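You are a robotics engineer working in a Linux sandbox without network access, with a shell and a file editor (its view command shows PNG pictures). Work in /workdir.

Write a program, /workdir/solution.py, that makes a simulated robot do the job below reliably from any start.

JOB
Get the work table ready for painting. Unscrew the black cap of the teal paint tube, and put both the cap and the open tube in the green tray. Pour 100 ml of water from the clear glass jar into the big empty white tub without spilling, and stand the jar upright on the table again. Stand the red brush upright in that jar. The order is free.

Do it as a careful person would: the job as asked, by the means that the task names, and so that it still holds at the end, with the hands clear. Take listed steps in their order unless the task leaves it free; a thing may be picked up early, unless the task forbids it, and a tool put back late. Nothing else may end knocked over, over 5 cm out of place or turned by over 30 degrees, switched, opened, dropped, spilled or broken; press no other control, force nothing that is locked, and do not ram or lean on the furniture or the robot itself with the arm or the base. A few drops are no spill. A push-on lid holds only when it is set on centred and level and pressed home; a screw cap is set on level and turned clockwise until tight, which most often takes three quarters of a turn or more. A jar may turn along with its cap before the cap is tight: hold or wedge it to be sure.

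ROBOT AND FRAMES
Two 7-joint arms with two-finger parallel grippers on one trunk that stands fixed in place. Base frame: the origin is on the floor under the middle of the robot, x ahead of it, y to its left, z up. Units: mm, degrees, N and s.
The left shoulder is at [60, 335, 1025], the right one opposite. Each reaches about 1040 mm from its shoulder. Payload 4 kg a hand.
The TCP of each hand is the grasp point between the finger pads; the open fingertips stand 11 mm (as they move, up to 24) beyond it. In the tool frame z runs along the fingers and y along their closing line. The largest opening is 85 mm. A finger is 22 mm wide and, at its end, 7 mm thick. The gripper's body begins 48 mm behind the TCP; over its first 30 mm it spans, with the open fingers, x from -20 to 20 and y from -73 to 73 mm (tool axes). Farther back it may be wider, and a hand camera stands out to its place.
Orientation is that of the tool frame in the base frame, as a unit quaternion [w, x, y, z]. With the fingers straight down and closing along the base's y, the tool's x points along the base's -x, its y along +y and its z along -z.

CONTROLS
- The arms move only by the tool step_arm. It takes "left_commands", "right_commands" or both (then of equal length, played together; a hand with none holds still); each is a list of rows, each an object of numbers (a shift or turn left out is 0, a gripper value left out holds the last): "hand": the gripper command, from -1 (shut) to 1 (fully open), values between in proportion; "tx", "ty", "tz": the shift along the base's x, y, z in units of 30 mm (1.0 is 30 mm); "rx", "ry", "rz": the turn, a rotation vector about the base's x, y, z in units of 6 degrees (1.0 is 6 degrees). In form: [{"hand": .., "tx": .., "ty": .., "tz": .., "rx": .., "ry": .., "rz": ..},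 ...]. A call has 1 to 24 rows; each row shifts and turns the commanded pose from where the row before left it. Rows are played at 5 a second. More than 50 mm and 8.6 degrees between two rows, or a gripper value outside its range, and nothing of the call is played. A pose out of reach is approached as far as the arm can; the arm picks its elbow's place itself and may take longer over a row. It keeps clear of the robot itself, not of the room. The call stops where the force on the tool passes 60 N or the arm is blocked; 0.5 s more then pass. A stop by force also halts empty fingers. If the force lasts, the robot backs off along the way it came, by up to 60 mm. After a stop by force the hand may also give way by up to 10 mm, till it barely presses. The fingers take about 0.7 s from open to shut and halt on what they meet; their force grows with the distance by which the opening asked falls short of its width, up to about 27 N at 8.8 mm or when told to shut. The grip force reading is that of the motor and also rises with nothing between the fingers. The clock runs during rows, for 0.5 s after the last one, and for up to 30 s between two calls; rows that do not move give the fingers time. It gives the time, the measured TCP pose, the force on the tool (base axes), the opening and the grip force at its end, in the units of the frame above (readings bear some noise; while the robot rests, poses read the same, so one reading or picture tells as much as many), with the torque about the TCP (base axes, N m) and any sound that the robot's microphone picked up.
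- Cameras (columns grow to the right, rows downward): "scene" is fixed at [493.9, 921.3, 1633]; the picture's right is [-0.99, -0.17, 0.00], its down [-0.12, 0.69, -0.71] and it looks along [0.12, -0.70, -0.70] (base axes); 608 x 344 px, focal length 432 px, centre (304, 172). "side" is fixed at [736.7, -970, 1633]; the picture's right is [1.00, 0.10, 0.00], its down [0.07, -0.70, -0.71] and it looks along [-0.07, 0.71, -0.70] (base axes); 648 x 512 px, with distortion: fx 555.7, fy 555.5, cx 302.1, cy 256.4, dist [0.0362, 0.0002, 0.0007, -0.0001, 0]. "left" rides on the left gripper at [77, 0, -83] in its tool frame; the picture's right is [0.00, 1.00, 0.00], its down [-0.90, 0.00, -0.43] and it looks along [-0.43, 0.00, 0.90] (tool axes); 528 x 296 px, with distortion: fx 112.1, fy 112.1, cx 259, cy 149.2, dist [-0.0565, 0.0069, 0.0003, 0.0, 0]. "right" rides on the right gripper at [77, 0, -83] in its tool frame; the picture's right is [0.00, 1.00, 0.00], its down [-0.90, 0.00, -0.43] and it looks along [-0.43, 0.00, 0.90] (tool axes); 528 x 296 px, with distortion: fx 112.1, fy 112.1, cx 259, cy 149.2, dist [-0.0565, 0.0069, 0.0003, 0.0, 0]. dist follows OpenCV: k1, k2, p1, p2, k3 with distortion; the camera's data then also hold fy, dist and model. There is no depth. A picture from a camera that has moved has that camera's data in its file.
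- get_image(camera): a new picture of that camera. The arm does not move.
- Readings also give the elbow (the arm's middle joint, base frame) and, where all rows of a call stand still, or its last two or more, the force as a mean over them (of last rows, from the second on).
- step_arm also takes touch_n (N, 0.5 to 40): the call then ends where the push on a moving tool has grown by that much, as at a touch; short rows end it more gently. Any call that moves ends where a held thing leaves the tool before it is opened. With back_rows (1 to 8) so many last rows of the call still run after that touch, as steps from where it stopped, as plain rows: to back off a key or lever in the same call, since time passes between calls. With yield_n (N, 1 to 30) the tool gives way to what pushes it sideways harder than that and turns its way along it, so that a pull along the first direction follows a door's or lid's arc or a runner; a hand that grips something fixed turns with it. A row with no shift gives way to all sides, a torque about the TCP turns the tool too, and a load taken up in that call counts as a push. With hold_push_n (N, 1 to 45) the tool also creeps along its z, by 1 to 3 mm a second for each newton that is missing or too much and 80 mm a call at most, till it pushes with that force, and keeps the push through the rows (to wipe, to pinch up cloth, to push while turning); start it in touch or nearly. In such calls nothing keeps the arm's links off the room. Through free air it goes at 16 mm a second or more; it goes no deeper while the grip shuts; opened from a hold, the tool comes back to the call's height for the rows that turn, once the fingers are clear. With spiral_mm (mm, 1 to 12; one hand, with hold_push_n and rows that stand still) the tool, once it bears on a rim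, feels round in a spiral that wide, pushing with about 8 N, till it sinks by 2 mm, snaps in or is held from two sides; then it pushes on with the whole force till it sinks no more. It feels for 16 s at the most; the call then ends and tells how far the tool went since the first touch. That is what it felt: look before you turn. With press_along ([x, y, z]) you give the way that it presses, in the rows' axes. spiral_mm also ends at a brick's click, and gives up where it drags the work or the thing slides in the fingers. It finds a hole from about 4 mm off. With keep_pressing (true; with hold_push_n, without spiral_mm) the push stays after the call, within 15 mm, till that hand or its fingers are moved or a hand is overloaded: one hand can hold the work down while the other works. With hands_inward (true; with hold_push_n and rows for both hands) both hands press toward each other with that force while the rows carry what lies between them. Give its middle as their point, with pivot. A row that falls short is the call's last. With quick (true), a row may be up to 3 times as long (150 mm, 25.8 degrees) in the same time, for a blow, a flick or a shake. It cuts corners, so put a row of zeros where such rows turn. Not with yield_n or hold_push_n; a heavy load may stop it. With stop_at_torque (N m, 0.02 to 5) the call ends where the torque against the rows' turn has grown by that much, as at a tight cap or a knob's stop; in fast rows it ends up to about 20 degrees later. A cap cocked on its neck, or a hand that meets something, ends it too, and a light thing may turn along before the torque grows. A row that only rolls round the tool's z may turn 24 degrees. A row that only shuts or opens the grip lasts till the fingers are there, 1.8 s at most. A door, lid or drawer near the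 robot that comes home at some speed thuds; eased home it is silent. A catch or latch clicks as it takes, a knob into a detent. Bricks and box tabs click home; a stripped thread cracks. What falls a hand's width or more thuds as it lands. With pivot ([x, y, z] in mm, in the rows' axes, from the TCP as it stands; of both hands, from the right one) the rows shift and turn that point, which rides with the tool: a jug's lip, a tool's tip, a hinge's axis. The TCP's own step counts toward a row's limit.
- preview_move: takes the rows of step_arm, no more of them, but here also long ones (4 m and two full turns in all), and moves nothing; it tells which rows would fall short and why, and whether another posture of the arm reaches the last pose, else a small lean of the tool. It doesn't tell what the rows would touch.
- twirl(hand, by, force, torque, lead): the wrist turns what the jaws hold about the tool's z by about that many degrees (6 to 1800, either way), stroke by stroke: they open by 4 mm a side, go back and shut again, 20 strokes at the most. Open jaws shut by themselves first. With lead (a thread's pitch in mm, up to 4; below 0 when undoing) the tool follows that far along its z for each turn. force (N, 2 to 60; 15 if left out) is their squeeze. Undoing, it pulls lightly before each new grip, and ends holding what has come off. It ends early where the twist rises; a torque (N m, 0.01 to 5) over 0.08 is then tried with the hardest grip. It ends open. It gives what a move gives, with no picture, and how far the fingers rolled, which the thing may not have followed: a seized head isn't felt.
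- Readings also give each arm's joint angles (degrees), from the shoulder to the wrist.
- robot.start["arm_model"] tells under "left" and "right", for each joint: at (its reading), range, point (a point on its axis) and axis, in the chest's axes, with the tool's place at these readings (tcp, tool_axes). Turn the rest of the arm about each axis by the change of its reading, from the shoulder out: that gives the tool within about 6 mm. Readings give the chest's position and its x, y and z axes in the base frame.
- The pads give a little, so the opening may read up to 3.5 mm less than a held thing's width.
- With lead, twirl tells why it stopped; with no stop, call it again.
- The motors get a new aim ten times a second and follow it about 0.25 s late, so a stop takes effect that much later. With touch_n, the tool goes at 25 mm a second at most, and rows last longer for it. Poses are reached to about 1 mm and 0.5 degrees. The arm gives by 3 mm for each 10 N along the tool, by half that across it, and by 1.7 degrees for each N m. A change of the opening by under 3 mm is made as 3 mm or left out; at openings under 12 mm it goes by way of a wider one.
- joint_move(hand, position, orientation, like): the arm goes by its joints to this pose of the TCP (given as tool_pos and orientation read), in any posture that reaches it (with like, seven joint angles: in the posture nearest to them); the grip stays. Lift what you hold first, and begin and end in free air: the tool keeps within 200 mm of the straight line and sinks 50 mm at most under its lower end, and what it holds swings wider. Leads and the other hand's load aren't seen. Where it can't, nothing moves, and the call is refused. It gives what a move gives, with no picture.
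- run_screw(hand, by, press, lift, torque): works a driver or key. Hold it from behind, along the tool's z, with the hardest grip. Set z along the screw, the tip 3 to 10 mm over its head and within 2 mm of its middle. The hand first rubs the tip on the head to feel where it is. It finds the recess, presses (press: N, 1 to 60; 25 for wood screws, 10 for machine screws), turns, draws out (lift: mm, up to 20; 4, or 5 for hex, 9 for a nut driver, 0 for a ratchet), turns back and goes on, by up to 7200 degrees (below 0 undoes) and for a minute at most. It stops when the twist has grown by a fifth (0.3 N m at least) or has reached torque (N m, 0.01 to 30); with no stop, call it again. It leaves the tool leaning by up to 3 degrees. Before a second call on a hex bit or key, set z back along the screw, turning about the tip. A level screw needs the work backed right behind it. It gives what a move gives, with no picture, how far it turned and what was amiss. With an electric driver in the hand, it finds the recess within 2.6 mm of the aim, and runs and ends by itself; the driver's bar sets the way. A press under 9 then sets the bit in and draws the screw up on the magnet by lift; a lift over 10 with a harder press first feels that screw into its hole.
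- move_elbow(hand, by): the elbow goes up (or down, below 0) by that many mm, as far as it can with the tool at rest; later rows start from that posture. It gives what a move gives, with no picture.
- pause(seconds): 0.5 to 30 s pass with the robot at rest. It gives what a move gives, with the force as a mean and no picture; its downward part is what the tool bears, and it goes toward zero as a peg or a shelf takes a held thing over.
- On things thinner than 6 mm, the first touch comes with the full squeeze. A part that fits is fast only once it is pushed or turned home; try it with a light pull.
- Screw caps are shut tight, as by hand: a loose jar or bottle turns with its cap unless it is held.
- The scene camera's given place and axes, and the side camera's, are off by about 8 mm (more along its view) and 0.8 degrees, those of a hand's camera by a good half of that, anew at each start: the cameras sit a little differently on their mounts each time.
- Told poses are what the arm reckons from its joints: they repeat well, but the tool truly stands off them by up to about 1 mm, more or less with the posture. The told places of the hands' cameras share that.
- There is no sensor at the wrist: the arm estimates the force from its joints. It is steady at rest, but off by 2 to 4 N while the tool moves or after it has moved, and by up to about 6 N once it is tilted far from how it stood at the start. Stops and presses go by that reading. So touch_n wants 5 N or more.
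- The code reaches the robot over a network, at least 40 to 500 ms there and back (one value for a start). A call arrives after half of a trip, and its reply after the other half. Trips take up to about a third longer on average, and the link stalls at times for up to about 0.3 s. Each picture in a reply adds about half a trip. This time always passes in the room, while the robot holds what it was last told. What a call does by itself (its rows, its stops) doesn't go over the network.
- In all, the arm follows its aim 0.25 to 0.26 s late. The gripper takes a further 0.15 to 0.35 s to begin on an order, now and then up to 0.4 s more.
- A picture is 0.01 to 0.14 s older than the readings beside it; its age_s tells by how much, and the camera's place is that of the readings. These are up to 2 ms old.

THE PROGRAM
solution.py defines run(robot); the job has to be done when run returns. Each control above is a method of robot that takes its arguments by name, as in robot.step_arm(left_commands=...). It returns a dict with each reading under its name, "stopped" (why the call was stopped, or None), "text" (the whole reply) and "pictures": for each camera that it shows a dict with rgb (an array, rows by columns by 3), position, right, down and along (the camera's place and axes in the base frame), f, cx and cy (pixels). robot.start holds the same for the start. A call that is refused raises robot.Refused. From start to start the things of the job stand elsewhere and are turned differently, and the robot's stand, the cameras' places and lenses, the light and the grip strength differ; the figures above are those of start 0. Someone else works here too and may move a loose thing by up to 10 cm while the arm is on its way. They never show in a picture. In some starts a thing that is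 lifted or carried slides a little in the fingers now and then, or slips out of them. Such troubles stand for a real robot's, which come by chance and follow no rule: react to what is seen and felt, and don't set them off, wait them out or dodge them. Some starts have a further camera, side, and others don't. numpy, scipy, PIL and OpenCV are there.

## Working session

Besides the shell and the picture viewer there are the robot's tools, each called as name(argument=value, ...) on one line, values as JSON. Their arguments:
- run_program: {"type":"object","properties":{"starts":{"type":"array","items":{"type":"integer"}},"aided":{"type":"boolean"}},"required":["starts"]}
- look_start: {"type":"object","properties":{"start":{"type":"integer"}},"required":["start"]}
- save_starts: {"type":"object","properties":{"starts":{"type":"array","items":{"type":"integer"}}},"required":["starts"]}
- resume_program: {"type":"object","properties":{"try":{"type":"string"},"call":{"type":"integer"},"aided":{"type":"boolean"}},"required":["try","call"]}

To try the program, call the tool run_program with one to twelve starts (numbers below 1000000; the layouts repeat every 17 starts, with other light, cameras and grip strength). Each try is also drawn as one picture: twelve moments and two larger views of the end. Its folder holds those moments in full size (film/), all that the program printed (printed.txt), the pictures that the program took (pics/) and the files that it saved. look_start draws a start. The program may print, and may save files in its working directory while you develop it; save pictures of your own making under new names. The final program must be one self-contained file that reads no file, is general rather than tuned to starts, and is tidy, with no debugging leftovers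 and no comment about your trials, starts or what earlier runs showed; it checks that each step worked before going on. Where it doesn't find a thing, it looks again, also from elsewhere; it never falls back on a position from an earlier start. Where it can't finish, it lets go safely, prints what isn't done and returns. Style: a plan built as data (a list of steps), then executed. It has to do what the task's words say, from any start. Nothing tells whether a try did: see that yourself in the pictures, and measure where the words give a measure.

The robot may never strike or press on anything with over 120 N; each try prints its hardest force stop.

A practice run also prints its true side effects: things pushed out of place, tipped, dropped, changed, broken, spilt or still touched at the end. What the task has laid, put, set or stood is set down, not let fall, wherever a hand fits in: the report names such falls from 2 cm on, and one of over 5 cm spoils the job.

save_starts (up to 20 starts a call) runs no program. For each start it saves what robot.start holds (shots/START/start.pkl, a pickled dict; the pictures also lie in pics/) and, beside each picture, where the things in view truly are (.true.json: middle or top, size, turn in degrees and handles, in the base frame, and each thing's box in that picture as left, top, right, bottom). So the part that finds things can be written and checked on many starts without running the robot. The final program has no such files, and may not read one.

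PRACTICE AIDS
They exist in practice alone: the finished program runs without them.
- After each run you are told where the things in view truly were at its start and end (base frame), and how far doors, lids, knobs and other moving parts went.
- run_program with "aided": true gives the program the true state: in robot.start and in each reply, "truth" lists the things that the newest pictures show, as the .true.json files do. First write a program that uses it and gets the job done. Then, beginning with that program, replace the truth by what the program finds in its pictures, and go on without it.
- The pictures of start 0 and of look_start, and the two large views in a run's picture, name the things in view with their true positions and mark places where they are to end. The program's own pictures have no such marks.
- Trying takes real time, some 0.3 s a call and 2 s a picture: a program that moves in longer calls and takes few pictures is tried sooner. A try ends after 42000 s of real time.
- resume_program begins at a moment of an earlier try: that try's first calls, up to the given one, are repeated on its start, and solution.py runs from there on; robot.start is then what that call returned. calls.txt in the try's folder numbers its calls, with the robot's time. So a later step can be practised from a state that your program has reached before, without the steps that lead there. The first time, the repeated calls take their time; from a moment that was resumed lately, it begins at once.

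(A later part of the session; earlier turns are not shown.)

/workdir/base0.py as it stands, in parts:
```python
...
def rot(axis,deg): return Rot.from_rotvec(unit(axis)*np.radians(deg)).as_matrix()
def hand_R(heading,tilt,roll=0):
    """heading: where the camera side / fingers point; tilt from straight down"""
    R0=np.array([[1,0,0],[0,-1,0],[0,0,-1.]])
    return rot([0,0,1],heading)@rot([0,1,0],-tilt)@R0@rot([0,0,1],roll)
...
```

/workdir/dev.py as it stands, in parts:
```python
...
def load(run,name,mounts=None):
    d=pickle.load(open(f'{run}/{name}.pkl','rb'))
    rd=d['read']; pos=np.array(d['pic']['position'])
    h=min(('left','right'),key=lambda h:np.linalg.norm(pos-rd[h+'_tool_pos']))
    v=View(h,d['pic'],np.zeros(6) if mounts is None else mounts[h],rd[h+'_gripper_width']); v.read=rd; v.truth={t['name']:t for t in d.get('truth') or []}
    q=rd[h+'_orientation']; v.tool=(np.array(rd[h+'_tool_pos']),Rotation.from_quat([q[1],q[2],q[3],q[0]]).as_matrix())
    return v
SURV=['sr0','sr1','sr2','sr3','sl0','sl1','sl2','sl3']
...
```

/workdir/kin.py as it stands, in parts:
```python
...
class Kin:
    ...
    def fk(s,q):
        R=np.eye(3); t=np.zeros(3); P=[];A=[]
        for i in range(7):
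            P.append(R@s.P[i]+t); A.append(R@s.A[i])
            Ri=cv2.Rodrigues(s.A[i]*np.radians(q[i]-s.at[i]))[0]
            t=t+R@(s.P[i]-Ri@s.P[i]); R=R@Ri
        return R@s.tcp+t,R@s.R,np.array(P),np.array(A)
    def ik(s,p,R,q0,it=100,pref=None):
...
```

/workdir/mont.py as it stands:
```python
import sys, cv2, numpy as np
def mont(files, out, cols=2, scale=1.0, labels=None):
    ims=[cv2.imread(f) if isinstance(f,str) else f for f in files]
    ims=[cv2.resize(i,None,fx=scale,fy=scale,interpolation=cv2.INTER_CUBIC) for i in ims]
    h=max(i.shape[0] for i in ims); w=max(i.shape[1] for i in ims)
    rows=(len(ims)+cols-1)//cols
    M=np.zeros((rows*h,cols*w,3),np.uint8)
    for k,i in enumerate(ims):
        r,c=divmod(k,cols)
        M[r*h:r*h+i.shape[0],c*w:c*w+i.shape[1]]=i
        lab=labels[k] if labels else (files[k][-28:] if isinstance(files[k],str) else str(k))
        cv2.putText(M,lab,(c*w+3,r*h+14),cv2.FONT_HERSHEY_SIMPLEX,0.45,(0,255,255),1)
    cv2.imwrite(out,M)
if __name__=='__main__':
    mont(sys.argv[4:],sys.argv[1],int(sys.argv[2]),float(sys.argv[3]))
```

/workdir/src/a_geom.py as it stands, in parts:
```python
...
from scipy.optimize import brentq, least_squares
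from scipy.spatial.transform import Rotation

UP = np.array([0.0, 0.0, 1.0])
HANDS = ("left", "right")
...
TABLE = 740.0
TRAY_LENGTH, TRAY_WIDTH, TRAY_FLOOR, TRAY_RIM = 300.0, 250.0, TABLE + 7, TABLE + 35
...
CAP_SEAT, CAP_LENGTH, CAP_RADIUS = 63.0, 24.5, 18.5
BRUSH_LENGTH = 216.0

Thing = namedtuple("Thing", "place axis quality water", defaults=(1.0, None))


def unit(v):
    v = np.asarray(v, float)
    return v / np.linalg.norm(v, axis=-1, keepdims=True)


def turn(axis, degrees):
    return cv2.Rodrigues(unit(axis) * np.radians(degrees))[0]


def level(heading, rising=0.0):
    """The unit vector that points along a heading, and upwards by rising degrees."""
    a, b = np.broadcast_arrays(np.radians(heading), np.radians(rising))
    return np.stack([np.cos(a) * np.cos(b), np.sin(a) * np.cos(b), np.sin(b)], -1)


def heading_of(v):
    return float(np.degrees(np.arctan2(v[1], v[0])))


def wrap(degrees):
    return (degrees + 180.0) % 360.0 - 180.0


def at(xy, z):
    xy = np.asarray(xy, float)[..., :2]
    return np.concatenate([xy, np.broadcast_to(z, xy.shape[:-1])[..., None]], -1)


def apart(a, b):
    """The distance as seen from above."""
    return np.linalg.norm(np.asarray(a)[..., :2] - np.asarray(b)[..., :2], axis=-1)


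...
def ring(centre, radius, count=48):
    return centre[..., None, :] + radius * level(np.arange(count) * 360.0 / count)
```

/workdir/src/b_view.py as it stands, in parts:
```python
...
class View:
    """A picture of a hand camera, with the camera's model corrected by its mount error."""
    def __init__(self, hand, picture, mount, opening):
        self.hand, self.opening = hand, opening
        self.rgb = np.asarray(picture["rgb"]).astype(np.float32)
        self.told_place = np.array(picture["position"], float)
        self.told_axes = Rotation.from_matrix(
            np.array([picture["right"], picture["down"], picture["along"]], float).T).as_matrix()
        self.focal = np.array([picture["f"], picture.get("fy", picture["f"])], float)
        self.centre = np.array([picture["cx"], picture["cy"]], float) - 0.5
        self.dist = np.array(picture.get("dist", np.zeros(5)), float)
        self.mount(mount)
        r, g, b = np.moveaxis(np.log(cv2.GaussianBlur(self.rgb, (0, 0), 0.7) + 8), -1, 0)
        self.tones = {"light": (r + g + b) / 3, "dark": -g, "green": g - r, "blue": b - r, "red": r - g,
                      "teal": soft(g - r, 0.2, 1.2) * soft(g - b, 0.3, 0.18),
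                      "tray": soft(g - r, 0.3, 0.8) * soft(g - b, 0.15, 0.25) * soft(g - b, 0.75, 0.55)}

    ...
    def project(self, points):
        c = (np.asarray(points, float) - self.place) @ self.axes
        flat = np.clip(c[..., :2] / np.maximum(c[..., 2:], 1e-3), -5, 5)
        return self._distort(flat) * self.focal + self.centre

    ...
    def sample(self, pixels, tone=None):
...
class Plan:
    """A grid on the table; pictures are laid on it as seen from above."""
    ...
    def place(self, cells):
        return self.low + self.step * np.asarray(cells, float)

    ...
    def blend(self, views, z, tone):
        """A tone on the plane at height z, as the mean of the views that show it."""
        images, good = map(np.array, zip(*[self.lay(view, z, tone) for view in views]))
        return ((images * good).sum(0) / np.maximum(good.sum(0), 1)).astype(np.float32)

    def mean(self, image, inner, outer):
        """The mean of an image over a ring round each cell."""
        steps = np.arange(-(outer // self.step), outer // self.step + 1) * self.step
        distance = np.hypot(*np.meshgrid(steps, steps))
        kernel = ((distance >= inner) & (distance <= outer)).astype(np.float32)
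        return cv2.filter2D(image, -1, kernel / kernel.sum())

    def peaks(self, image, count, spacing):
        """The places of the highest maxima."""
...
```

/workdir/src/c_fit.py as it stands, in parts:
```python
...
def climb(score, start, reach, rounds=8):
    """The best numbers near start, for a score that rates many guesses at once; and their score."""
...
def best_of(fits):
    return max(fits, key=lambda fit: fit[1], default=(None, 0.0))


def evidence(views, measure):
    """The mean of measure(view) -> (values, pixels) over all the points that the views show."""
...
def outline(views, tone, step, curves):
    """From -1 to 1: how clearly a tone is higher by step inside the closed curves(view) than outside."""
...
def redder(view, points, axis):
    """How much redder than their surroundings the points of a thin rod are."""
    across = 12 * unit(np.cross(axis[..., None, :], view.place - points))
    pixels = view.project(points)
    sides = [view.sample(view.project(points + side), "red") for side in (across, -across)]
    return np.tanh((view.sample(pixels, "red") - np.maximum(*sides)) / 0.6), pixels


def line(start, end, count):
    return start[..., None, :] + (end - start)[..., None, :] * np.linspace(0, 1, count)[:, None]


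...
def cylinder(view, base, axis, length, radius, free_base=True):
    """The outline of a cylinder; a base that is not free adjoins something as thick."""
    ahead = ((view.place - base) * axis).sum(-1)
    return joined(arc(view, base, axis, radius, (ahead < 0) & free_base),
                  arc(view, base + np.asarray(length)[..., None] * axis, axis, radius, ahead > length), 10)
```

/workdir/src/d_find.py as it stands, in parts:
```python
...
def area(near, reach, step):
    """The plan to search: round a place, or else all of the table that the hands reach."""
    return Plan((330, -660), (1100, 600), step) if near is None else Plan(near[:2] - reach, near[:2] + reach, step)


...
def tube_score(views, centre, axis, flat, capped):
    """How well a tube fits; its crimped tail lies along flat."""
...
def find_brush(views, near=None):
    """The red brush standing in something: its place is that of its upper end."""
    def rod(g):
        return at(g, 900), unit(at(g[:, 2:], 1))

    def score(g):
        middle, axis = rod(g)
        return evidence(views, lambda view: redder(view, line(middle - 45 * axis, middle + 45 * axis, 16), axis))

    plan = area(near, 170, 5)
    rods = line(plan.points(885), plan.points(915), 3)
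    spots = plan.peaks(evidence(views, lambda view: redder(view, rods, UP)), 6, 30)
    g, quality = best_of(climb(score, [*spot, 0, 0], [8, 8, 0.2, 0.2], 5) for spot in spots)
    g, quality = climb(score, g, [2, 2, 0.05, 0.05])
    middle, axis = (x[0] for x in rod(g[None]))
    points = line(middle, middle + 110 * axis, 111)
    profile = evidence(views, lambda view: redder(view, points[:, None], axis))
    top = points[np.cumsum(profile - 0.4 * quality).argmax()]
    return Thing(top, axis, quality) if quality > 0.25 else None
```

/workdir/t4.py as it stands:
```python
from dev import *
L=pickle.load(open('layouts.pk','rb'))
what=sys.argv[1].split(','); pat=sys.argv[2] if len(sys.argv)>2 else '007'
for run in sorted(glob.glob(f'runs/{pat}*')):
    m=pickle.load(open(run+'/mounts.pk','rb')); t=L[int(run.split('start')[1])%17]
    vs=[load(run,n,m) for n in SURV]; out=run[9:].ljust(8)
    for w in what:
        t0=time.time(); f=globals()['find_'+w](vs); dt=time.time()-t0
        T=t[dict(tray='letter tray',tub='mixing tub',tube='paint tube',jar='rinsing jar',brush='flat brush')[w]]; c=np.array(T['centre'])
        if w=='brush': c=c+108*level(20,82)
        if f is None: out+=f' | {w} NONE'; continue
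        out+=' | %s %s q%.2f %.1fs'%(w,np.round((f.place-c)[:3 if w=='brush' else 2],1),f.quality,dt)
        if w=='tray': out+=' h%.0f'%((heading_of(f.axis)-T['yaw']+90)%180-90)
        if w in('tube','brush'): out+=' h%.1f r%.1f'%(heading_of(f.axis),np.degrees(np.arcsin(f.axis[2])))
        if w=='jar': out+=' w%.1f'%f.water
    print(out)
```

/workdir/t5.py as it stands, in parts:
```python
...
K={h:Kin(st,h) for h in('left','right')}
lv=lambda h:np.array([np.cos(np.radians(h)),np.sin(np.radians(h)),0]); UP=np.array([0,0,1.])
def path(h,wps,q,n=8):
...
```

```bash
cd /workdir && cat runs/007_start0/calls.txt | cut -c1-100 | tail -22; cat > t6.py <<'E'
from t5 import *
def reset(h,p,R,like):
    like=np.array(like,float); q,e,P=K[h].ik(np.array(p,float),R,like,pref=like); return q
def pourpose(tub,a,phi,sgn,th,lipoff=25):
    # a: heading of the level rotation axis ; d: pour direction
    d=lv(a+90*sgn); hd=a+sgn*phi; R0=hand_R(hd,70); Rr=rot(np.cross(UP,d),th)
    lip0=4*lv(hd)+38*d+42*UP
    lip=np.r_[tub[:2],898+100*np.cos(np.radians(th))+15]+lipoff*d
    return lip-Rr@lip0,Rr@R0
ql=reset('left',[380,620,1120],hand_R(-60,40),[60,30,0,90,0,60,90]); print('park',ql.round(),K['left'].fk(ql)[2][3].round())
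for s in (0,2,3,4,10,13,16):
    t=L[s]; g=lambda n:np.array(t[n]['centre'])
    b=g('flat brush')+75*UP; R=hand_R(-25,50)
    q,a=path('left',[(b-120*R[:,2],R),(b,R),(b+140*UP,R)],ql); print(s,'L brush',q.round(),a)
    j=g('rinsing jar')
    for hd in(-60,-80):
        R=hand_R(hd,46); q2,a=path('left',[(j+270*UP,R),(j+140*UP,R),(j+140*UP-90*R[:,2],R)],q); print('  L jar',hd,q2.round(),a)
    j[2]=798; hd=np.interp(j[0],[400,640],[85,52]); R=hand_R(hd,70)
    q=reset('right',j-130*lv(hd)+200*UP,R,[10,40,0,125,60,-70,0])
    q,a=path('right',[(j-100*R[:,2],R),(j,R),(j+180*UP,R)],q); print('  R jar',q.round(),a)
    tub=g('mixing tub'); rad=np.degrees(np.arctan2(tub[1]+335,tub[0]-60))
    for sgn,phi,da in((1,0,0),(-1,0,0),(1,30,0),(-1,30,0),(-1,30,15),(-1,45,15),(1,45,-15)):
        ps=[pourpose(tub,rad+da,phi,sgn,th) for th in(0,25,45,66)]
        q2,a=path('right',ps,q,5); w=max(np.linalg.norm(p-310*R[:,2]-[60,-335,1025]) for p,R in ps); print('     pour',sgn,phi,da,q2.round(),a,'wrist',int(w))
E
python3 t6.py
```

```text
13 16.0 s step_arm
14 16.2 s get_image
15 16.7 s get_image
16 18.1 s step_arm
17 18.4 s get_image
18 22.6 s step_arm
19 29.3 s joint_move
20 29.6 s get_image
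21 31.3 s step_arm
22 31.5 s get_image
23 33.0 s step_arm
24 33.2 s get_image
25 34.9 s step_arm
26 35.2 s get_image
27 37.3 s step_arm
28 37.6 s get_image
29 39.7 s step_arm
30 40.1 s get_image
31 42.0 s step_arm
32 42.2 s get_image
33 44.8 s step_arm
34 45.0 s get_image
park [-51.  29.  23.  69. -41. 111. 129.] [ 184.  495. 1391.]
0 L brush [ 22.  58.  34.  32. -49.  48.  28.] e0 marg 18(J6) min6 26 elbz 1221
  L jar -60 [ 11.  27.   7. 101. -67.  43. 102.] e0 marg 42(J4) min6 35 elbz 1283
  L jar -80 [  6.  37.   7.  82. -56.  65. 107.] e0 marg 41(J4) min6 46 elbz 1281
  R jar [ 15.  39.  -4. 111.  46. -45. -21.] e0 marg 15(J4) min6 44 elbz 1214
     pour 1 0 0 [86. 82. 72. 58. -4. -8. -1.] e0 marg 39(J4) min6 7 elbz 1080 wrist 652
     pour -1 0 0 [ 29.  83. -68.  55.  26.  -8. -23.] e0 marg 38(J4) min6 8 elbz 1083 wrist 652
     pour 1 30 0 [  66.   65.   35.   39.  143.  -27. -100.] e0 marg 30(J4) min6 26 elbz 1155 wrist 708
     pour -1 30 0 [ 71.  71.  65.  40. -94.  44. -30.] e0 marg 33(J4) min6 2 elbz 1037 wrist 708
     pour -1 30 15 [ 54.  67.  20.  31. -63.  43. -17.] e0 marg 28(J4) min6 3 elbz 1172 wrist 713
     pour -1 45 15 [  52.   74.  116.    2. -130.   61.  -57.] e91 marg 0(J4) min6 1 elbz 1037 wrist 760
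     pour 1 45 -15 [  57.   75.  103.    2.   95.  -64. -132.] e82 marg 0(J4) min6 29 elbz 1121 wrist 760
2 L brush [ 27.  48.  32.  52. -51.  40.  37.] e0 marg 17(J6) min6 19 elbz 1270
  L jar -60 [ 12.  22.   6. 109. -70.  40. 106.] e0 marg 36(J4) min6 32 elbz 1326
  L jar -80 [  6.  32.   5.  91. -57.  61. 110.] e0 marg 53(J6) min6 39 elbz 1326
  R jar [ 13.  37.  -4. 115.  53. -49. -22.] e0 marg 14(J4) min6 49 elbz 1217
     pour 1 0 0 [ 84.  52.  35. 113. -26. -51.  51.] e0 marg 27(J4) min6 40 elbz 1278 wrist 426
     pour -1 0 0 [ 19.  54. -34. 110.  28. -51. -52.] e0 marg 27(J4) min6 40 elbz 1272 wrist 426
     pour 1 30 0 [ 74.  37.  34. 102.  40. -14.  17.] e0 marg 32(J4) min6 13 elbz 1322 wrist 490
     pour -1 30 0 [ 28.  39. -33. 100. -37. -13. -18.] e0 marg 24(J4) min6 13 elbz 1322 wrist 490
     pour -1 30 15 [ 14.  45. -46.  97. -17.  -0. -18.] e0 marg 25(J4) min6 0 elbz 1324 wrist 492
     pour -1 45 15 [  21.   43.  -44.   86. -145.  -23.   99.] e0 marg 24(J4) min6 17 elbz 1324 wrist 542
     pour 1 45 -15 [ 81.  40.  45.  88. 145. -23. -98.] e0 marg 30(J5) min6 18 elbz 1324 wrist 542
3 L brush [ 37.  44.  35.  63. -50.  35.  35.] e0 marg 18(J6) min6 12 elbz 1294
  L jar -60 [ 42.   3.   8. 136. -96.  19. 115.] e0 marg 8(J4) min6 15 elbz 1358
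  L jar -80 [ 22.  12.   4. 125. -71.  43. 117.] e0 marg 19(J4) min6 30 elbz 1359
  R jar [  2.  31.   4. 132.  93. -72. -18.] e0 marg 11(J4) min6 72 elbz 1210
     pour 1 0 0 [ 94.  57.  42. 103. -25. -43.  47.] e0 marg 11(J4) min6 34 elbz 1247 wrist 475
     pour -1 0 0 [ 27.  60. -41. 101.  27. -42. -48.] e0 marg 11(J4) min6 34 elbz 1241 wrist 475
     pour 1 30 0 [79. 41. 30. 92. 57. -9. -1.] e0 marg 17(J4) min6 9 elbz 1302 wrist 537
     pour -1 30 0 [ 41.  43. -30.  90. -56.  -9.   1.] e0 marg 6(J4) min6 8 elbz 1303 wrist 537
     pour -1 30 15 [ 31.  47. -38.  86. -35.   6.  -3.] e0 marg 8(J4) min6 0 elbz 1314 wrist 540
     pour -1 45 15 [  34.   49.  -46.   74. -143.  -29.  101.] e0 marg 6(J4) min6 23 elbz 1304 wrist 589
     pour 1 45 -15 [  88.   46.   46.   77.  144.  -29. -101.] e0 marg 17(J4) min6 24 elbz 1303 wrist 589
4 L brush [ 26.  39.  28.  70. -55.  34.  50.] e0 marg 17(J6) min6 14 elbz 1315
  L jar -60 [  7.  -2.  21. 141. -65.  49. 124.] e0 marg 1(J4) min6 31 elbz 1380
  L jar -80 [ -4.  11.  15. 126. -55.  66. 133.] e0 marg 13(J4) min6 33 elbz 1379
  R jar [ 22.  34.  -9. 124.  65. -54. -19.] e0 marg 10(J4) min6 54 elbz 1215
     pour 1 0 0 [ 93.  59.  43. 101. -25. -41.  46.] e0 marg 23(J4) min6 33 elbz 1240 wrist 484
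     pour -1 0 0 [ 26.  60. -41.  99.  28. -41. -48.] e0 marg 23(J4) min6 33 elbz 1236 wrist 484
     pour 1 30 0 [76. 42. 27. 90. 60. -8. -3.] e0 marg 27(J4) min6 7 elbz 1295 wrist 545
     pour -1 30 0 [ 42.  44. -28.  88. -59.  -7.   3.] e0 marg 19(J4) min6 6 elbz 1295 wrist 545
     pour -1 30 15 [ 31.  48. -36.  84. -34.   7.  -4.] e0 marg 21(J4) min6 0 elbz 1311 wrist 548
     pour -1 45 15 [  34.   49.  -44.   72. -146.  -30.  104.] e0 marg 19(J4) min6 22 elbz 1297 wrist 597
     pour 1 45 -15 [  85.   47.   44.   74.  146.  -30. -103.] e0 marg 27(J4) min6 24 elbz 1297 wrist 597
10 L brush [ 27.  48.  32.  52. -51.  40.  37.] e0 marg 17(J6) min6 19 elbz 1270
  L jar -60 [ 17.  13.   5. 123. -77.  34. 111.] e0 marg 21(J4) min6 28 elbz 1334
  L jar -80 [  8.  23.   5. 108. -61.  55. 116.] e0 marg 36(J4) min6 38 elbz 1334
  R jar [ 10.  34.  -1. 123.  69. -59. -22.] e0 marg 12(J4) min6 59 elbz 1217
     pour 1 0 0 [ 85.  52.  34. 114. -26. -53.  52.] e0 marg 20(J4) min6 41 elbz 1283 wrist 416
     pour -1 0 0 [ 20.  54. -34. 112.  28. -53. -52.] e0 marg 20(J4) min6 41 elbz 1277 wrist 416
     pour 1 30 0 [ 77.  36.  35. 104.  38. -15.  18.] e0 marg 25(J4) min6 14 elbz 1328 wrist 481
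     pour -1 30 0 [ 28.  39. -35. 102. -37. -14. -19.] e0 marg 15(J4) min6 14 elbz 1329 wrist 481
     pour -1 30 15 [ 14.  45. -48.  99. -17.  -1. -18.] e0 marg 17(J4) min6 1 elbz 1326 wrist 483
     pour -1 45 15 [  21.   42.  -46.   88. -142.  -22.   97.] e0 marg 15(J4) min6 17 elbz 1330 wrist 532
     pour 1 45 -15 [ 84.  39.  46.  90. 143. -22. -96.] e0 marg 25(J4) min6 18 elbz 1329 wrist 532
13 L brush [ 27.  48.  32.  52. -51.  40.  37.] e0 marg 17(J6) min6 19 elbz 1270
  L jar -60 [ 31.  11.  -5. 126. -91.  16. 109.] e0 marg 19(J4) min6 12 elbz 1337
  L jar -80 [ 22.  18.  -0. 115. -69.  41. 110.] e0 marg 29(J4) min6 31 elbz 1337
  R jar [ -2.  32.   8. 128.  94. -75. -21.] e0 marg 15(J4) min6 74 elbz 1214
     pour 1 0 0 [ 88.  56.  41. 109. -25. -47.  46.] e0 marg 14(J4) min6 38 elbz 1259 wrist 447
     pour -1 0 0 [ 21.  55. -34. 106.  29. -49. -53.] e0 marg 13(J4) min6 38 elbz 1266 wrist 447
     pour 1 30 0 [ 75.  39.  34.  98.  48. -12.   7.] e0 marg 19(J4) min6 12 elbz 1316 wrist 510
     pour -1 30 0 [ 31.  41. -33.  96. -45. -12. -10.] e0 marg 7(J4) min6 11 elbz 1315 wrist 510
     pour -1 30 15 [ 18.  46. -43.  92. -24.   2. -12.] e0 marg 10(J4) min6 0 elbz 1319 wrist 513
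     pour -1 45 15 [  24.   45.  -45.   81. -144.  -26.  100.] e0 marg 7(J4) min6 20 elbz 1317 wrist 562
     pour 1 45 -15 [ 83.  43.  47.  83. 142. -26. -97.] e0 marg 19(J4) min6 22 elbz 1318 wrist 562
16 L brush [ 23.  46.  29.  56. -53.  40.  44.] e0 marg 17(J6) min6 21 elbz 1280
  L jar -60 [-12.  21.  15. 112. -61.  63. 123.] e0 marg 30(J4) min6 39 elbz 1343
  L jar -80 [-16.  31.  11.  93. -51.  79. 127.] e0 marg 37(J6) min6 40 elbz 1341
  R jar [ 33.  43. -10. 100.  36. -34. -16.] e0 marg 23(J4) min6 34 elbz 1202
     pour 1 0 0 [ 94.  79.  68.  66. -11. -13.  10.] e0 marg 47(J2) min6 12 elbz 1100 wrist 627
     pour -1 0 0 [ 32.  79. -62.  63.  27. -14. -30.] e0 marg 46(J2) min6 12 elbz 1110 wrist 627
     pour 1 30 0 [ 73.  60.  30.  50. 145. -20. -96.] e0 marg 29(J5) min6 20 elbz 1185 wrist 684
     pour -1 30 0 [ 80.  67.  59.  50. -94.  41. -20.] e0 marg 39(J2) min6 3 elbz 1046 wrist 684
     pour -1 30 15 [ 58.  61.   9.  43. -58.  37. -10.] e0 marg 41(J4) min6 0 elbz 1203 wrist 689
     pour -1 45 15 [ 64.  73.  66.  12. -83.  65. -46.] e0 marg 10(J4) min6 2 elbz 1047 wrist 736
     pour 1 45 -15 [  68.   71.   37.   12.  158.  -60. -124.] e0 marg 9(J4) min6 20 elbz 1156 wrist 736
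```

```bash
cd /workdir && cat >> src/d_find.py <<'E'


def find_cap(views, near=None, floor=TABLE):
    """The loose black cap, standing or lying on its side."""
    def standing(g):
        return outline(views, "dark", 1.0, lambda view: cylinder(view, at(g, floor), UP, CAP_LENGTH, CAP_RADIUS))

    def lying(g):
        axis = level(g[:, 2])
        base = at(g, floor + CAP_RADIUS) - CAP_LENGTH / 2 * axis
        return outline(views, "dark", 1.0, lambda view: cylinder(view, base, axis, CAP_LENGTH, CAP_RADIUS))

    plan, fits = area(near, 200, 4), []
    dark = plan.blend(views, floor + 15, "dark")
    dark[dark == 0] = dark.min()
    for spot in plan.peaks(plan.mean(dark, 0, 14) - plan.mean(dark, 28, 40), 5, 40):
        g, quality = climb(standing, spot, [8, 8], 5)
        fits.append((Thing(at(g, floor + CAP_LENGTH / 2), UP, quality), quality))
        g, quality = best_of(climb(lying, [*g, heading], [5, 5, 30], 5) for heading in (0, 90))
        fits.append((Thing(at(g, floor + CAP_RADIUS), level(g[2]), quality), quality))
    cap, quality = best_of(fits)
    return cap if quality > 0.4 else None


def find_pots(views):
    """The middles of the lids of the paint pots."""
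    plan = area(None, 0, 5)
    light = plan.blend(views, POT_TOP, "light")
    spots = plan.peaks(plan.mean(light, 20, 34) - plan.mean(light, 43, 55), 10, 50)
    fits = [climb(lambda g: outline(views, "light", 0.4, lambda view: ring(at(g, POT_TOP), POT_RADIUS)), spot, [8, 8], 4)
            for spot in spots]
    return [g for g, quality in fits if quality > 0.3]


def find_held_tube(views, expected, flat, capped):
    """The tube between the fingers, where it may have slid or swung; flat is their closing line."""
    normal = np.cross(expected.axis, flat)

    def tube(g):
        axis = unit(expected.axis + g[:, 3:4] * normal + g[:, 4:5] * flat)
        return expected.place + g[:, :3] @ [expected.axis, normal, flat] + TUBE_HOLD * (expected.axis - axis), axis

    def score(g):
        return tube_score(views, *tube(g), flat, capped)

    g, quality = best_of(climb(score, [along, 0, 0, swing, 0], [3, 3, 1, 0.06, 0], 3)
                         for along in (-18, -9, 0, 9, 18) for swing in (-0.3, -0.15, 0, 0.15, 0.3))
    g, quality = climb(score, g, [1.5, 1.5, 1, 0.03, 0.02])
    return Thing(*(x[0] for x in tube(g[None])), quality) if quality > 0.25 else None


def find_held_brush(views, expected, grasp):
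    """The brush hanging from the fingers at grasp, where it may have slid or swung."""
    sideways = np.linalg.svd(expected.axis[None])[2][1:]

    def rod(g):
        return grasp + g[:, :2] @ sideways, unit(expected.axis + g[:, 2:] @ sideways)

    def score(g):
        held, axis = rod(g)
        return evidence(views, lambda view: redder(view, line(held + 20 * axis, held - 115 * axis, 24), axis))

    g, quality = best_of(climb(score, [0, 0, a, b], [3, 3, 0.08, 0.08], 3) for a in (-0.25, 0, 0.25) for b in (-0.25, 0, 0.25))
    g, quality = climb(score, g, [2, 2, 0.03, 0.03])
    held, axis = (x[0] for x in rod(g[None]))
    return Thing(brush_end(views, held + 12 * axis, axis, quality), axis, quality) if quality > 0.25 else None


def brush_end(views, start, axis, quality):
    """Where the red handle ends, going from start along axis."""
    points = line(start, start + 120 * axis, 121)
    profile = evidence(views, lambda view: redder(view, points[:, None], axis))
    return points[np.cumsum(profile - 0.4 * quality).argmax()]


FINDERS = {"tray": find_tray, "tub": find_tub, "tube": find_tube, "cap": find_cap, "jar": find_jar, "brush": find_brush}
E
python3 - <<'E'
s=open('/workdir/src/d_find.py').read()
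a=s.index('    points = line(middle, middle + 110'); b=s.index('def find_cap')
s=s[:a]+'''    return Thing(brush_end(views, middle, axis, quality), axis, quality) if quality > 0.25 else None


'''+s[b:]
open('/workdir/src/d_find.py','w').write(s)
s=open('/workdir/src/c_fit.py').read()
a=s.index('    across = 12 * unit'); b=s.index('def line(')
s=s[:a]+'''    across = unit(np.cross(axis[..., None, :], view.place - points))
    red = [view.sample(view.project(points + offset * across), "red") for offset in (-12, -2, 2, 12)]
    around = np.maximum(red[0], red[3])
    return (np.tanh((red[1] - around) / 0.6) + np.tanh((red[2] - around) / 0.6)) / 2, view.project(points)


'''+s[b:]
open('/workdir/src/c_fit.py','w').write(s)
s=open('/workdir/src/a_geom.py').read()
s=s.replace('''BRUSH_LENGTH = 216.0
''','''BRUSH_LENGTH, POT_RADIUS, POT_TOP = 216.0, 38.5, TABLE + 55

# How the things are held: from the tube's middle, from the brush's upper end, and over the jar's foot.
TUBE_HOLD, BRUSH_HOLD, JAR_HOLD = 40.0, 35.0, 58.0
''').replace('import Rotation','import Rotation, Slerp')
s=s.replace('''Thing = namedtuple("Thing", "place axis quality water", defaults=(1.0, None))
''','''Thing = namedtuple("Thing", "place axis quality water", defaults=(1.0, None))


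class Setback(Exception):
    """A check has failed; the step may be tried again."""


class Pose(namedtuple("Pose", "place axes")):
    """Where a hand's TCP is, and its tool axes as columns."""

    def shifted(self, by):
        return Pose(self.place + by, self.axes)

    def raised(self, by):
        return self.shifted(by * UP)

    def backed(self, by):
        return self.shifted(-by * self.axes[:, 2])

    def above(self, z):
        return self.raised(max(z - self.place[2], 0))

    def own(self, thing):
        """A thing as told in the tool's axes."""
        return thing._replace(place=(thing.place - self.place) @ self.axes, axis=thing.axis @ self.axes)

    def carrying(self, thing):
        """Where a thing is that is told in the tool's axes."""
        return thing._replace(place=self.place + self.axes @ thing.place, axis=self.axes @ thing.axis)
''')
s+='''

def angle(a, b):
    return float(np.degrees(np.arccos(np.clip(a @ b, -1, 1))))


def aligning(a, b):
    """The smallest turn that takes one unit vector to another."""
    return turn(np.cross(a, b) + 1e-12, angle(a, b))


def pose_for(held, place, axis, axes):
    """The pose, as near to axes as can be, that brings a held thing to a place and axis."""
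    axes = aligning(axes @ held.axis, axis) @ axes
    return Pose(place - axes @ held.place, axes)
'''
open('/workdir/src/a_geom.py','w').write(s)
E
cat > src/e_arms.py <<'E'


# ---------------------------------------------------------------- moving

def eased(paths, speed, spin, ease):
    """Row by row, the poses along each hand's path; the hands keep time and start and stop gently."""
    tracks = {}
    for hand, path in paths.items():
        places = np.array([pose.place for pose in path])
        turns = Rotation.from_matrix([pose.axes for pose in path])
        efforts = np.maximum(np.linalg.norm(np.diff(places, axis=0), axis=1) / speed,
                             np.degrees((turns[1:] * turns[:-1].inv()).magnitude()) / spin)
        tracks[hand] = np.r_[0, np.cumsum(efforts + 1e-3)], places, turns
    count = int(np.ceil(max(times[-1] for times, _, _ in tracks.values())))
    shares = np.clip(np.arange(1 - ease, count + ease) / count, 0, 1)

    def smooth(values):
        return np.convolve(values, np.ones(ease) / ease, "valid")

    poses = {}
    for hand, (times, places, turns) in tracks.items():
        track = np.stack([smooth(np.interp(shares * times[-1], times, column)) for column in places.T], -1)
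        axes = Slerp(times, turns)(np.clip(smooth(shares), 0, 1) * times[-1]).as_matrix()
        poses[hand] = [Pose(*pair) for pair in zip(track, axes)]
    return poses


def row(start, end):
    spin = np.degrees(Rotation.from_matrix(end.axes @ start.axes.T).as_rotvec())
    return dict(zip(("tx", "ty", "tz", "rx", "ry", "rz"), map(float, np.r_[(end.place - start.place) / 30, spin / 6])))


class Arms:
    """The robot's controls, with its latest readings."""

    def __init__(self, robot):
        self.robot, self.readings = robot, dict(robot.start)
        self.mounts = {hand: np.zeros(6) for hand in HANDS}

    def call(self, control, **arguments):
        try:
            reply = getattr(self.robot, control)(**arguments)
        except self.robot.Refused as refusal:
            raise Setback(f"{control} was refused: {refusal}") from None
        self.readings.update(reply)
        return reply

    def pose(self, hand):
        axes = Rotation.from_quat(np.roll(self.readings[hand + "_orientation"], -1)).as_matrix()
        return Pose(np.array(self.readings[hand + "_tool_pos"], float), axes)

    def opening(self, hand):
        return self.readings[hand + "_gripper_width"]

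    def wrist_angle(self, hand):
        return self.readings[hand + "_joint angles"][6]

    def look(self, hand):
        picture = self.call("get_image", camera=hand)["pictures"][hand]
        return View(hand, picture, self.mounts[hand], self.opening(hand))

    def grip(self, hand, opening):
        self.call("step_arm", **{hand + "_commands": [{"hand": opening / 42.5 - 1}]})

    def play(self, poses, openings=None, **options):
        """Goes through poses, one a row; tells why it was stopped, if it was."""
        rows = {hand: [row(*pair) for pair in zip(track, track[1:])] for hand, track in poses.items()}
        for hand, opening in (openings or {}).items():
            rows[hand][0]["hand"] = opening / 42.5 - 1
        for first in range(0, max(map(len, rows.values())), 24):
            commands = {hand + "_commands": part[first:first + 24] for hand, part in rows.items()}
            stopped = self.call("step_arm", **commands, **options)["stopped"]
            if stopped:
                return stopped
        return None

    def move(self, speed=48.0, spin=8.0, ease=2, openings=None, **paths):
        """Moves one hand or both through free air."""
        stopped = self.play(eased({hand: [self.pose(hand), *path] for hand, path in paths.items()}, speed, spin, ease),
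                            openings)
        for hand, path in paths.items():
            if np.linalg.norm(self.pose(hand).place - path[-1].place) > 8:
                raise Setback(f"the {hand} hand fell short ({stopped})")

    def feel(self, hand, goal, force):
        """Moves slowly till the hand gets there or touches something; tells how far off it ended."""
        self.play(eased({hand: [self.pose(hand), goal]}, 5.0, 2.0, 1), touch_n=force)
        return float(np.linalg.norm(self.pose(hand).place - goal.place))

    def roll(self, hand, wrist_angle):
        """Turns the wrist's last joint to an angle."""
        start, by = self.pose(hand), self.wrist_angle(hand) - wrist_angle
        angles = np.linspace(0, by, int(abs(by) / 18) + 2)
        self.play({hand: [Pose(start.place, turn(start.axes[:, 2], a) @ start.axes) for a in angles]})

    def swing(self, hand, goal, posture):
        """Goes to a pose by the joints, to end in a posture that leaves room for what follows."""
        orientation = np.roll(Rotation.from_matrix(goal.axes).as_quat(), 1)
        self.call("joint_move", hand=hand, position=goal.place.tolist(), orientation=orientation.tolist(), like=posture)
        if np.linalg.norm(self.pose(hand).place - goal.place) > 10:
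            raise Setback(f"the {hand} arm did not get to its posture")


# ---------------------------------------------------------------- room and reach

SHOULDERS = {"left": np.array([60.0, 335.0, 1025.0]), "right": np.array([60.0, -335.0, 1025.0])}


def reaches(hand, pose):
    return np.linalg.norm(pose.backed(310).place - SHOULDERS[hand]) < 718


def hand_points(pose, opening):
    """Points on the outside of the gripper."""
    half = opening / 2
    sections = (11, half + 8, 14), (11, half + 10, -10), (14, half + 22, -30), (20, half + 31, -48), (20, half + 31, -78)
    fingers = [(a * x, b * y, z) for x, y, z in sections for a in (-1, 1) for b in (-1, -0.5, 0.5, 1) if z < -40 or abs(b) == 1]
    body = [ring(z * UP, 43, 12) for z in (-85, -120, -160, -200, -250)]
    return pose.place + np.concatenate([fingers, *body]) @ pose.axes.T


def clearance(points, obstacles):
    """The least distance from points to upright cylinders (x, y, radius, top)."""
    aside = apart(points[:, None], obstacles) - obstacles[:, 2]
    return np.maximum(aside, points[:, 2:] - obstacles[:, 3]).min()


def inside(tray, points):
    """How far points lie inside the tray's rim."""
    offset = points - tray.place
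    return np.minimum(TRAY_LENGTH / 2 - np.abs(offset @ tray.axis), TRAY_WIDTH / 2 - np.abs(offset @ np.cross(UP, tray.axis)))


def choose(options, what):
    """The best of (merit, option)."""
    options = list(options)
    if not options:
        raise Setback(f"no way to {what} is in reach")
    return max(options, key=lambda option: option[0])[1]
E
python3 t4.py brush; cat >> t4.py <<'E'
E
python3 - <<'E'
from dev import *
L=pickle.load(open('/workdir/layouts.pk','rb'))
for run in sorted(glob.glob('/workdir/runs/007*')):
    m=pickle.load(open(run+'/mounts.pk','rb')); t=L[int(run.split('start')[1])%17]
    vs=[load(run,n,m) for n in SURV]; t0=time.time(); print(np.round(np.array(find_pots(vs))-t['work table']['top'][:2]).tolist(),time.time()-t0, find_cap(vs))
E
```

```text
start0   | brush [ 50.7 400.3 -25.7] q0.69 0.6s h-120.6 r50.4
start20  | brush [1.1 0.5 0.3] q0.58 0.5s h20.0 r81.4
start21  | brush [ 2.  -0.5 -1.6] q0.77 0.5s h18.5 r81.4
start23  | brush [ 1.6  1.  -1.7] q0.76 0.5s h19.7 r80.9
start27  | brush [0.7 1.6 0.2] q0.71 0.5s h21.3 r80.8
start30  | brush [-1.   0.6  0.3] q0.68 0.5s h22.6 r81.4
[[-84.0, -79.0], [-91.0, 108.0], [-55.0, 210.0], [-49.0, 13.0], [33.0, 312.0]] 0.14521050453186035 Thing(place=array([1058.64, -615.31,  758.5 ]), axis=array([ 0.98, -0.2 ,  0.  ]), quality=0.43440311513048535, water=None)
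[[216.0, 641.0], [332.0, 614.0], [-91.0, 109.0], [-55.0, 210.0], [-61.0, 633.0], [349.0, -502.0]] 0.1457834243774414 Thing(place=array([ 590.67, -122.61,  758.5 ]), axis=array([0.7 , 0.71, 0.  ]), quality=0.5773619099667198, water=None)
[[-90.0, 108.0], [-53.0, 211.0], [-335.0, -464.0], [-48.0, 13.0], [-84.0, -80.0], [184.0, 261.0]] 0.14435315132141113 Thing(place=array([ 969.54, -567.29,  758.5 ]), axis=array([0.88, 0.47, 0.  ]), quality=0.4630665433579597, water=None)
[[-91.0, 108.0], [-56.0, 210.0], [-85.0, -80.0], [-50.0, 13.0], [295.0, -635.0]] 0.1455543041229248 Thing(place=array([1009.37, -563.65,  758.5 ]), axis=array([ 1.  , -0.08,  0.  ]), quality=0.48881392045454547, water=None)
[[-91.0, 109.0], [-56.0, 211.0], [-49.0, 13.0], [-85.0, -80.0]] 0.14625096321105957 Thing(place=array([641.6 , -72.18, 758.5 ]), axis=array([0.71, 0.71, 0.  ]), quality=0.5759601593017578, water=None)
[[-90.0, 108.0], [-54.0, 210.0], [-48.0, 13.0], [-83.0, -80.0], [-363.0, -87.0]] 0.13963961601257324 Thing(place=array([687.32, 621.01, 758.5 ]), axis=array([0.17, 0.99, 0.  ]), quality=0.562202905353747, water=None)
```

```bash
cd /workdir && python3 - <<'E'
s=open('/workdir/src/b_view.py').read()
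a=s.index('        self.tones = {'); b=s.index('                      "teal"')
s=s[:a]+'''        self.tones = {"light": g, "dark": -g, "green": g - r, "blue": b - r,
                      "red": np.maximum(r - g - 0.5 * np.maximum(g - b - 0.3, 0), 0),
'''+s[b:]
open('/workdir/src/b_view.py','w').write(s)
s=open('/workdir/src/d_find.py').read()
s=s.replace("plan = area(None, 0, 5)\n","plan = Plan((450, -350), (950, 400), 5)\n").replace("43, 55), 10, 50)","43, 55), 12, 50)")
s=s.replace("[8, 8, 0.2, 0.2], 5)","[8, 8, 0.15, 0.15], 5)")
open('/workdir/src/d_find.py','w').write(s)
E
python3 t4.py brush,tub;python3 - <<'E'
from dev import *
L=pickle.load(open('/workdir/layouts.pk','rb'))
for run in sorted(glob.glob('/workdir/runs/007*')):
    m=pickle.load(open(run+'/mounts.pk','rb')); t=L[int(run.split('start')[1])%17]
    vs=[load(run,n,m) for n in SURV]; t0=time.time(); print(np.round(np.array(find_pots(vs))-t['work table']['top'][:2]).tolist())
E
```

```text
start0   | brush [ 0.2  0.  -0.7] q0.56 0.5s h17.6 r81.2 | tub [-0.6 -1.1] q0.60 0.2s
start20  | brush [1.  0.5 0.4] q0.54 0.5s h19.9 r81.6 | tub [ 1.7 -1.5] q0.58 0.2s
start21  | brush [ 2.4 -0.3 -1.7] q0.71 0.5s h19.9 r80.8 | tub [ 1.5 -0.4] q0.68 0.2s
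start23  | brush [ 1.6  0.9 -0.7] q0.75 0.5s h18.7 r81.1 | tub [-0.5 -0.8] q0.68 0.2s
start27  | brush [0.6 1.6 0.1] q0.68 0.5s h21.6 r80.2 | tub [-0.8 -0.6] q0.65 0.2s
start30  | brush [-0.8  0.6  0.3] q0.64 0.5s h22.0 r81.2 | tub [ 1.6 -1.7] q0.68 0.2s
[[-85.0, -79.0], [-50.0, 13.0], [-91.0, 108.0], [-55.0, 210.0]]
[[-51.0, 13.0], [-91.0, 109.0], [-85.0, -79.0], [-55.0, 210.0]]
[[-49.0, 12.0], [-90.0, 108.0], [-53.0, 211.0], [-84.0, -80.0], [185.0, 262.0]]
[[-91.0, 108.0], [-85.0, -80.0], [-56.0, 210.0], [-50.0, 12.0]]
[[-91.0, 109.0], [-56.0, 211.0], [-50.0, 13.0], [-85.0, -80.0]]
[[-49.0, 13.0], [-90.0, 108.0], [-54.0, 210.0], [-84.0, -79.0]]
```

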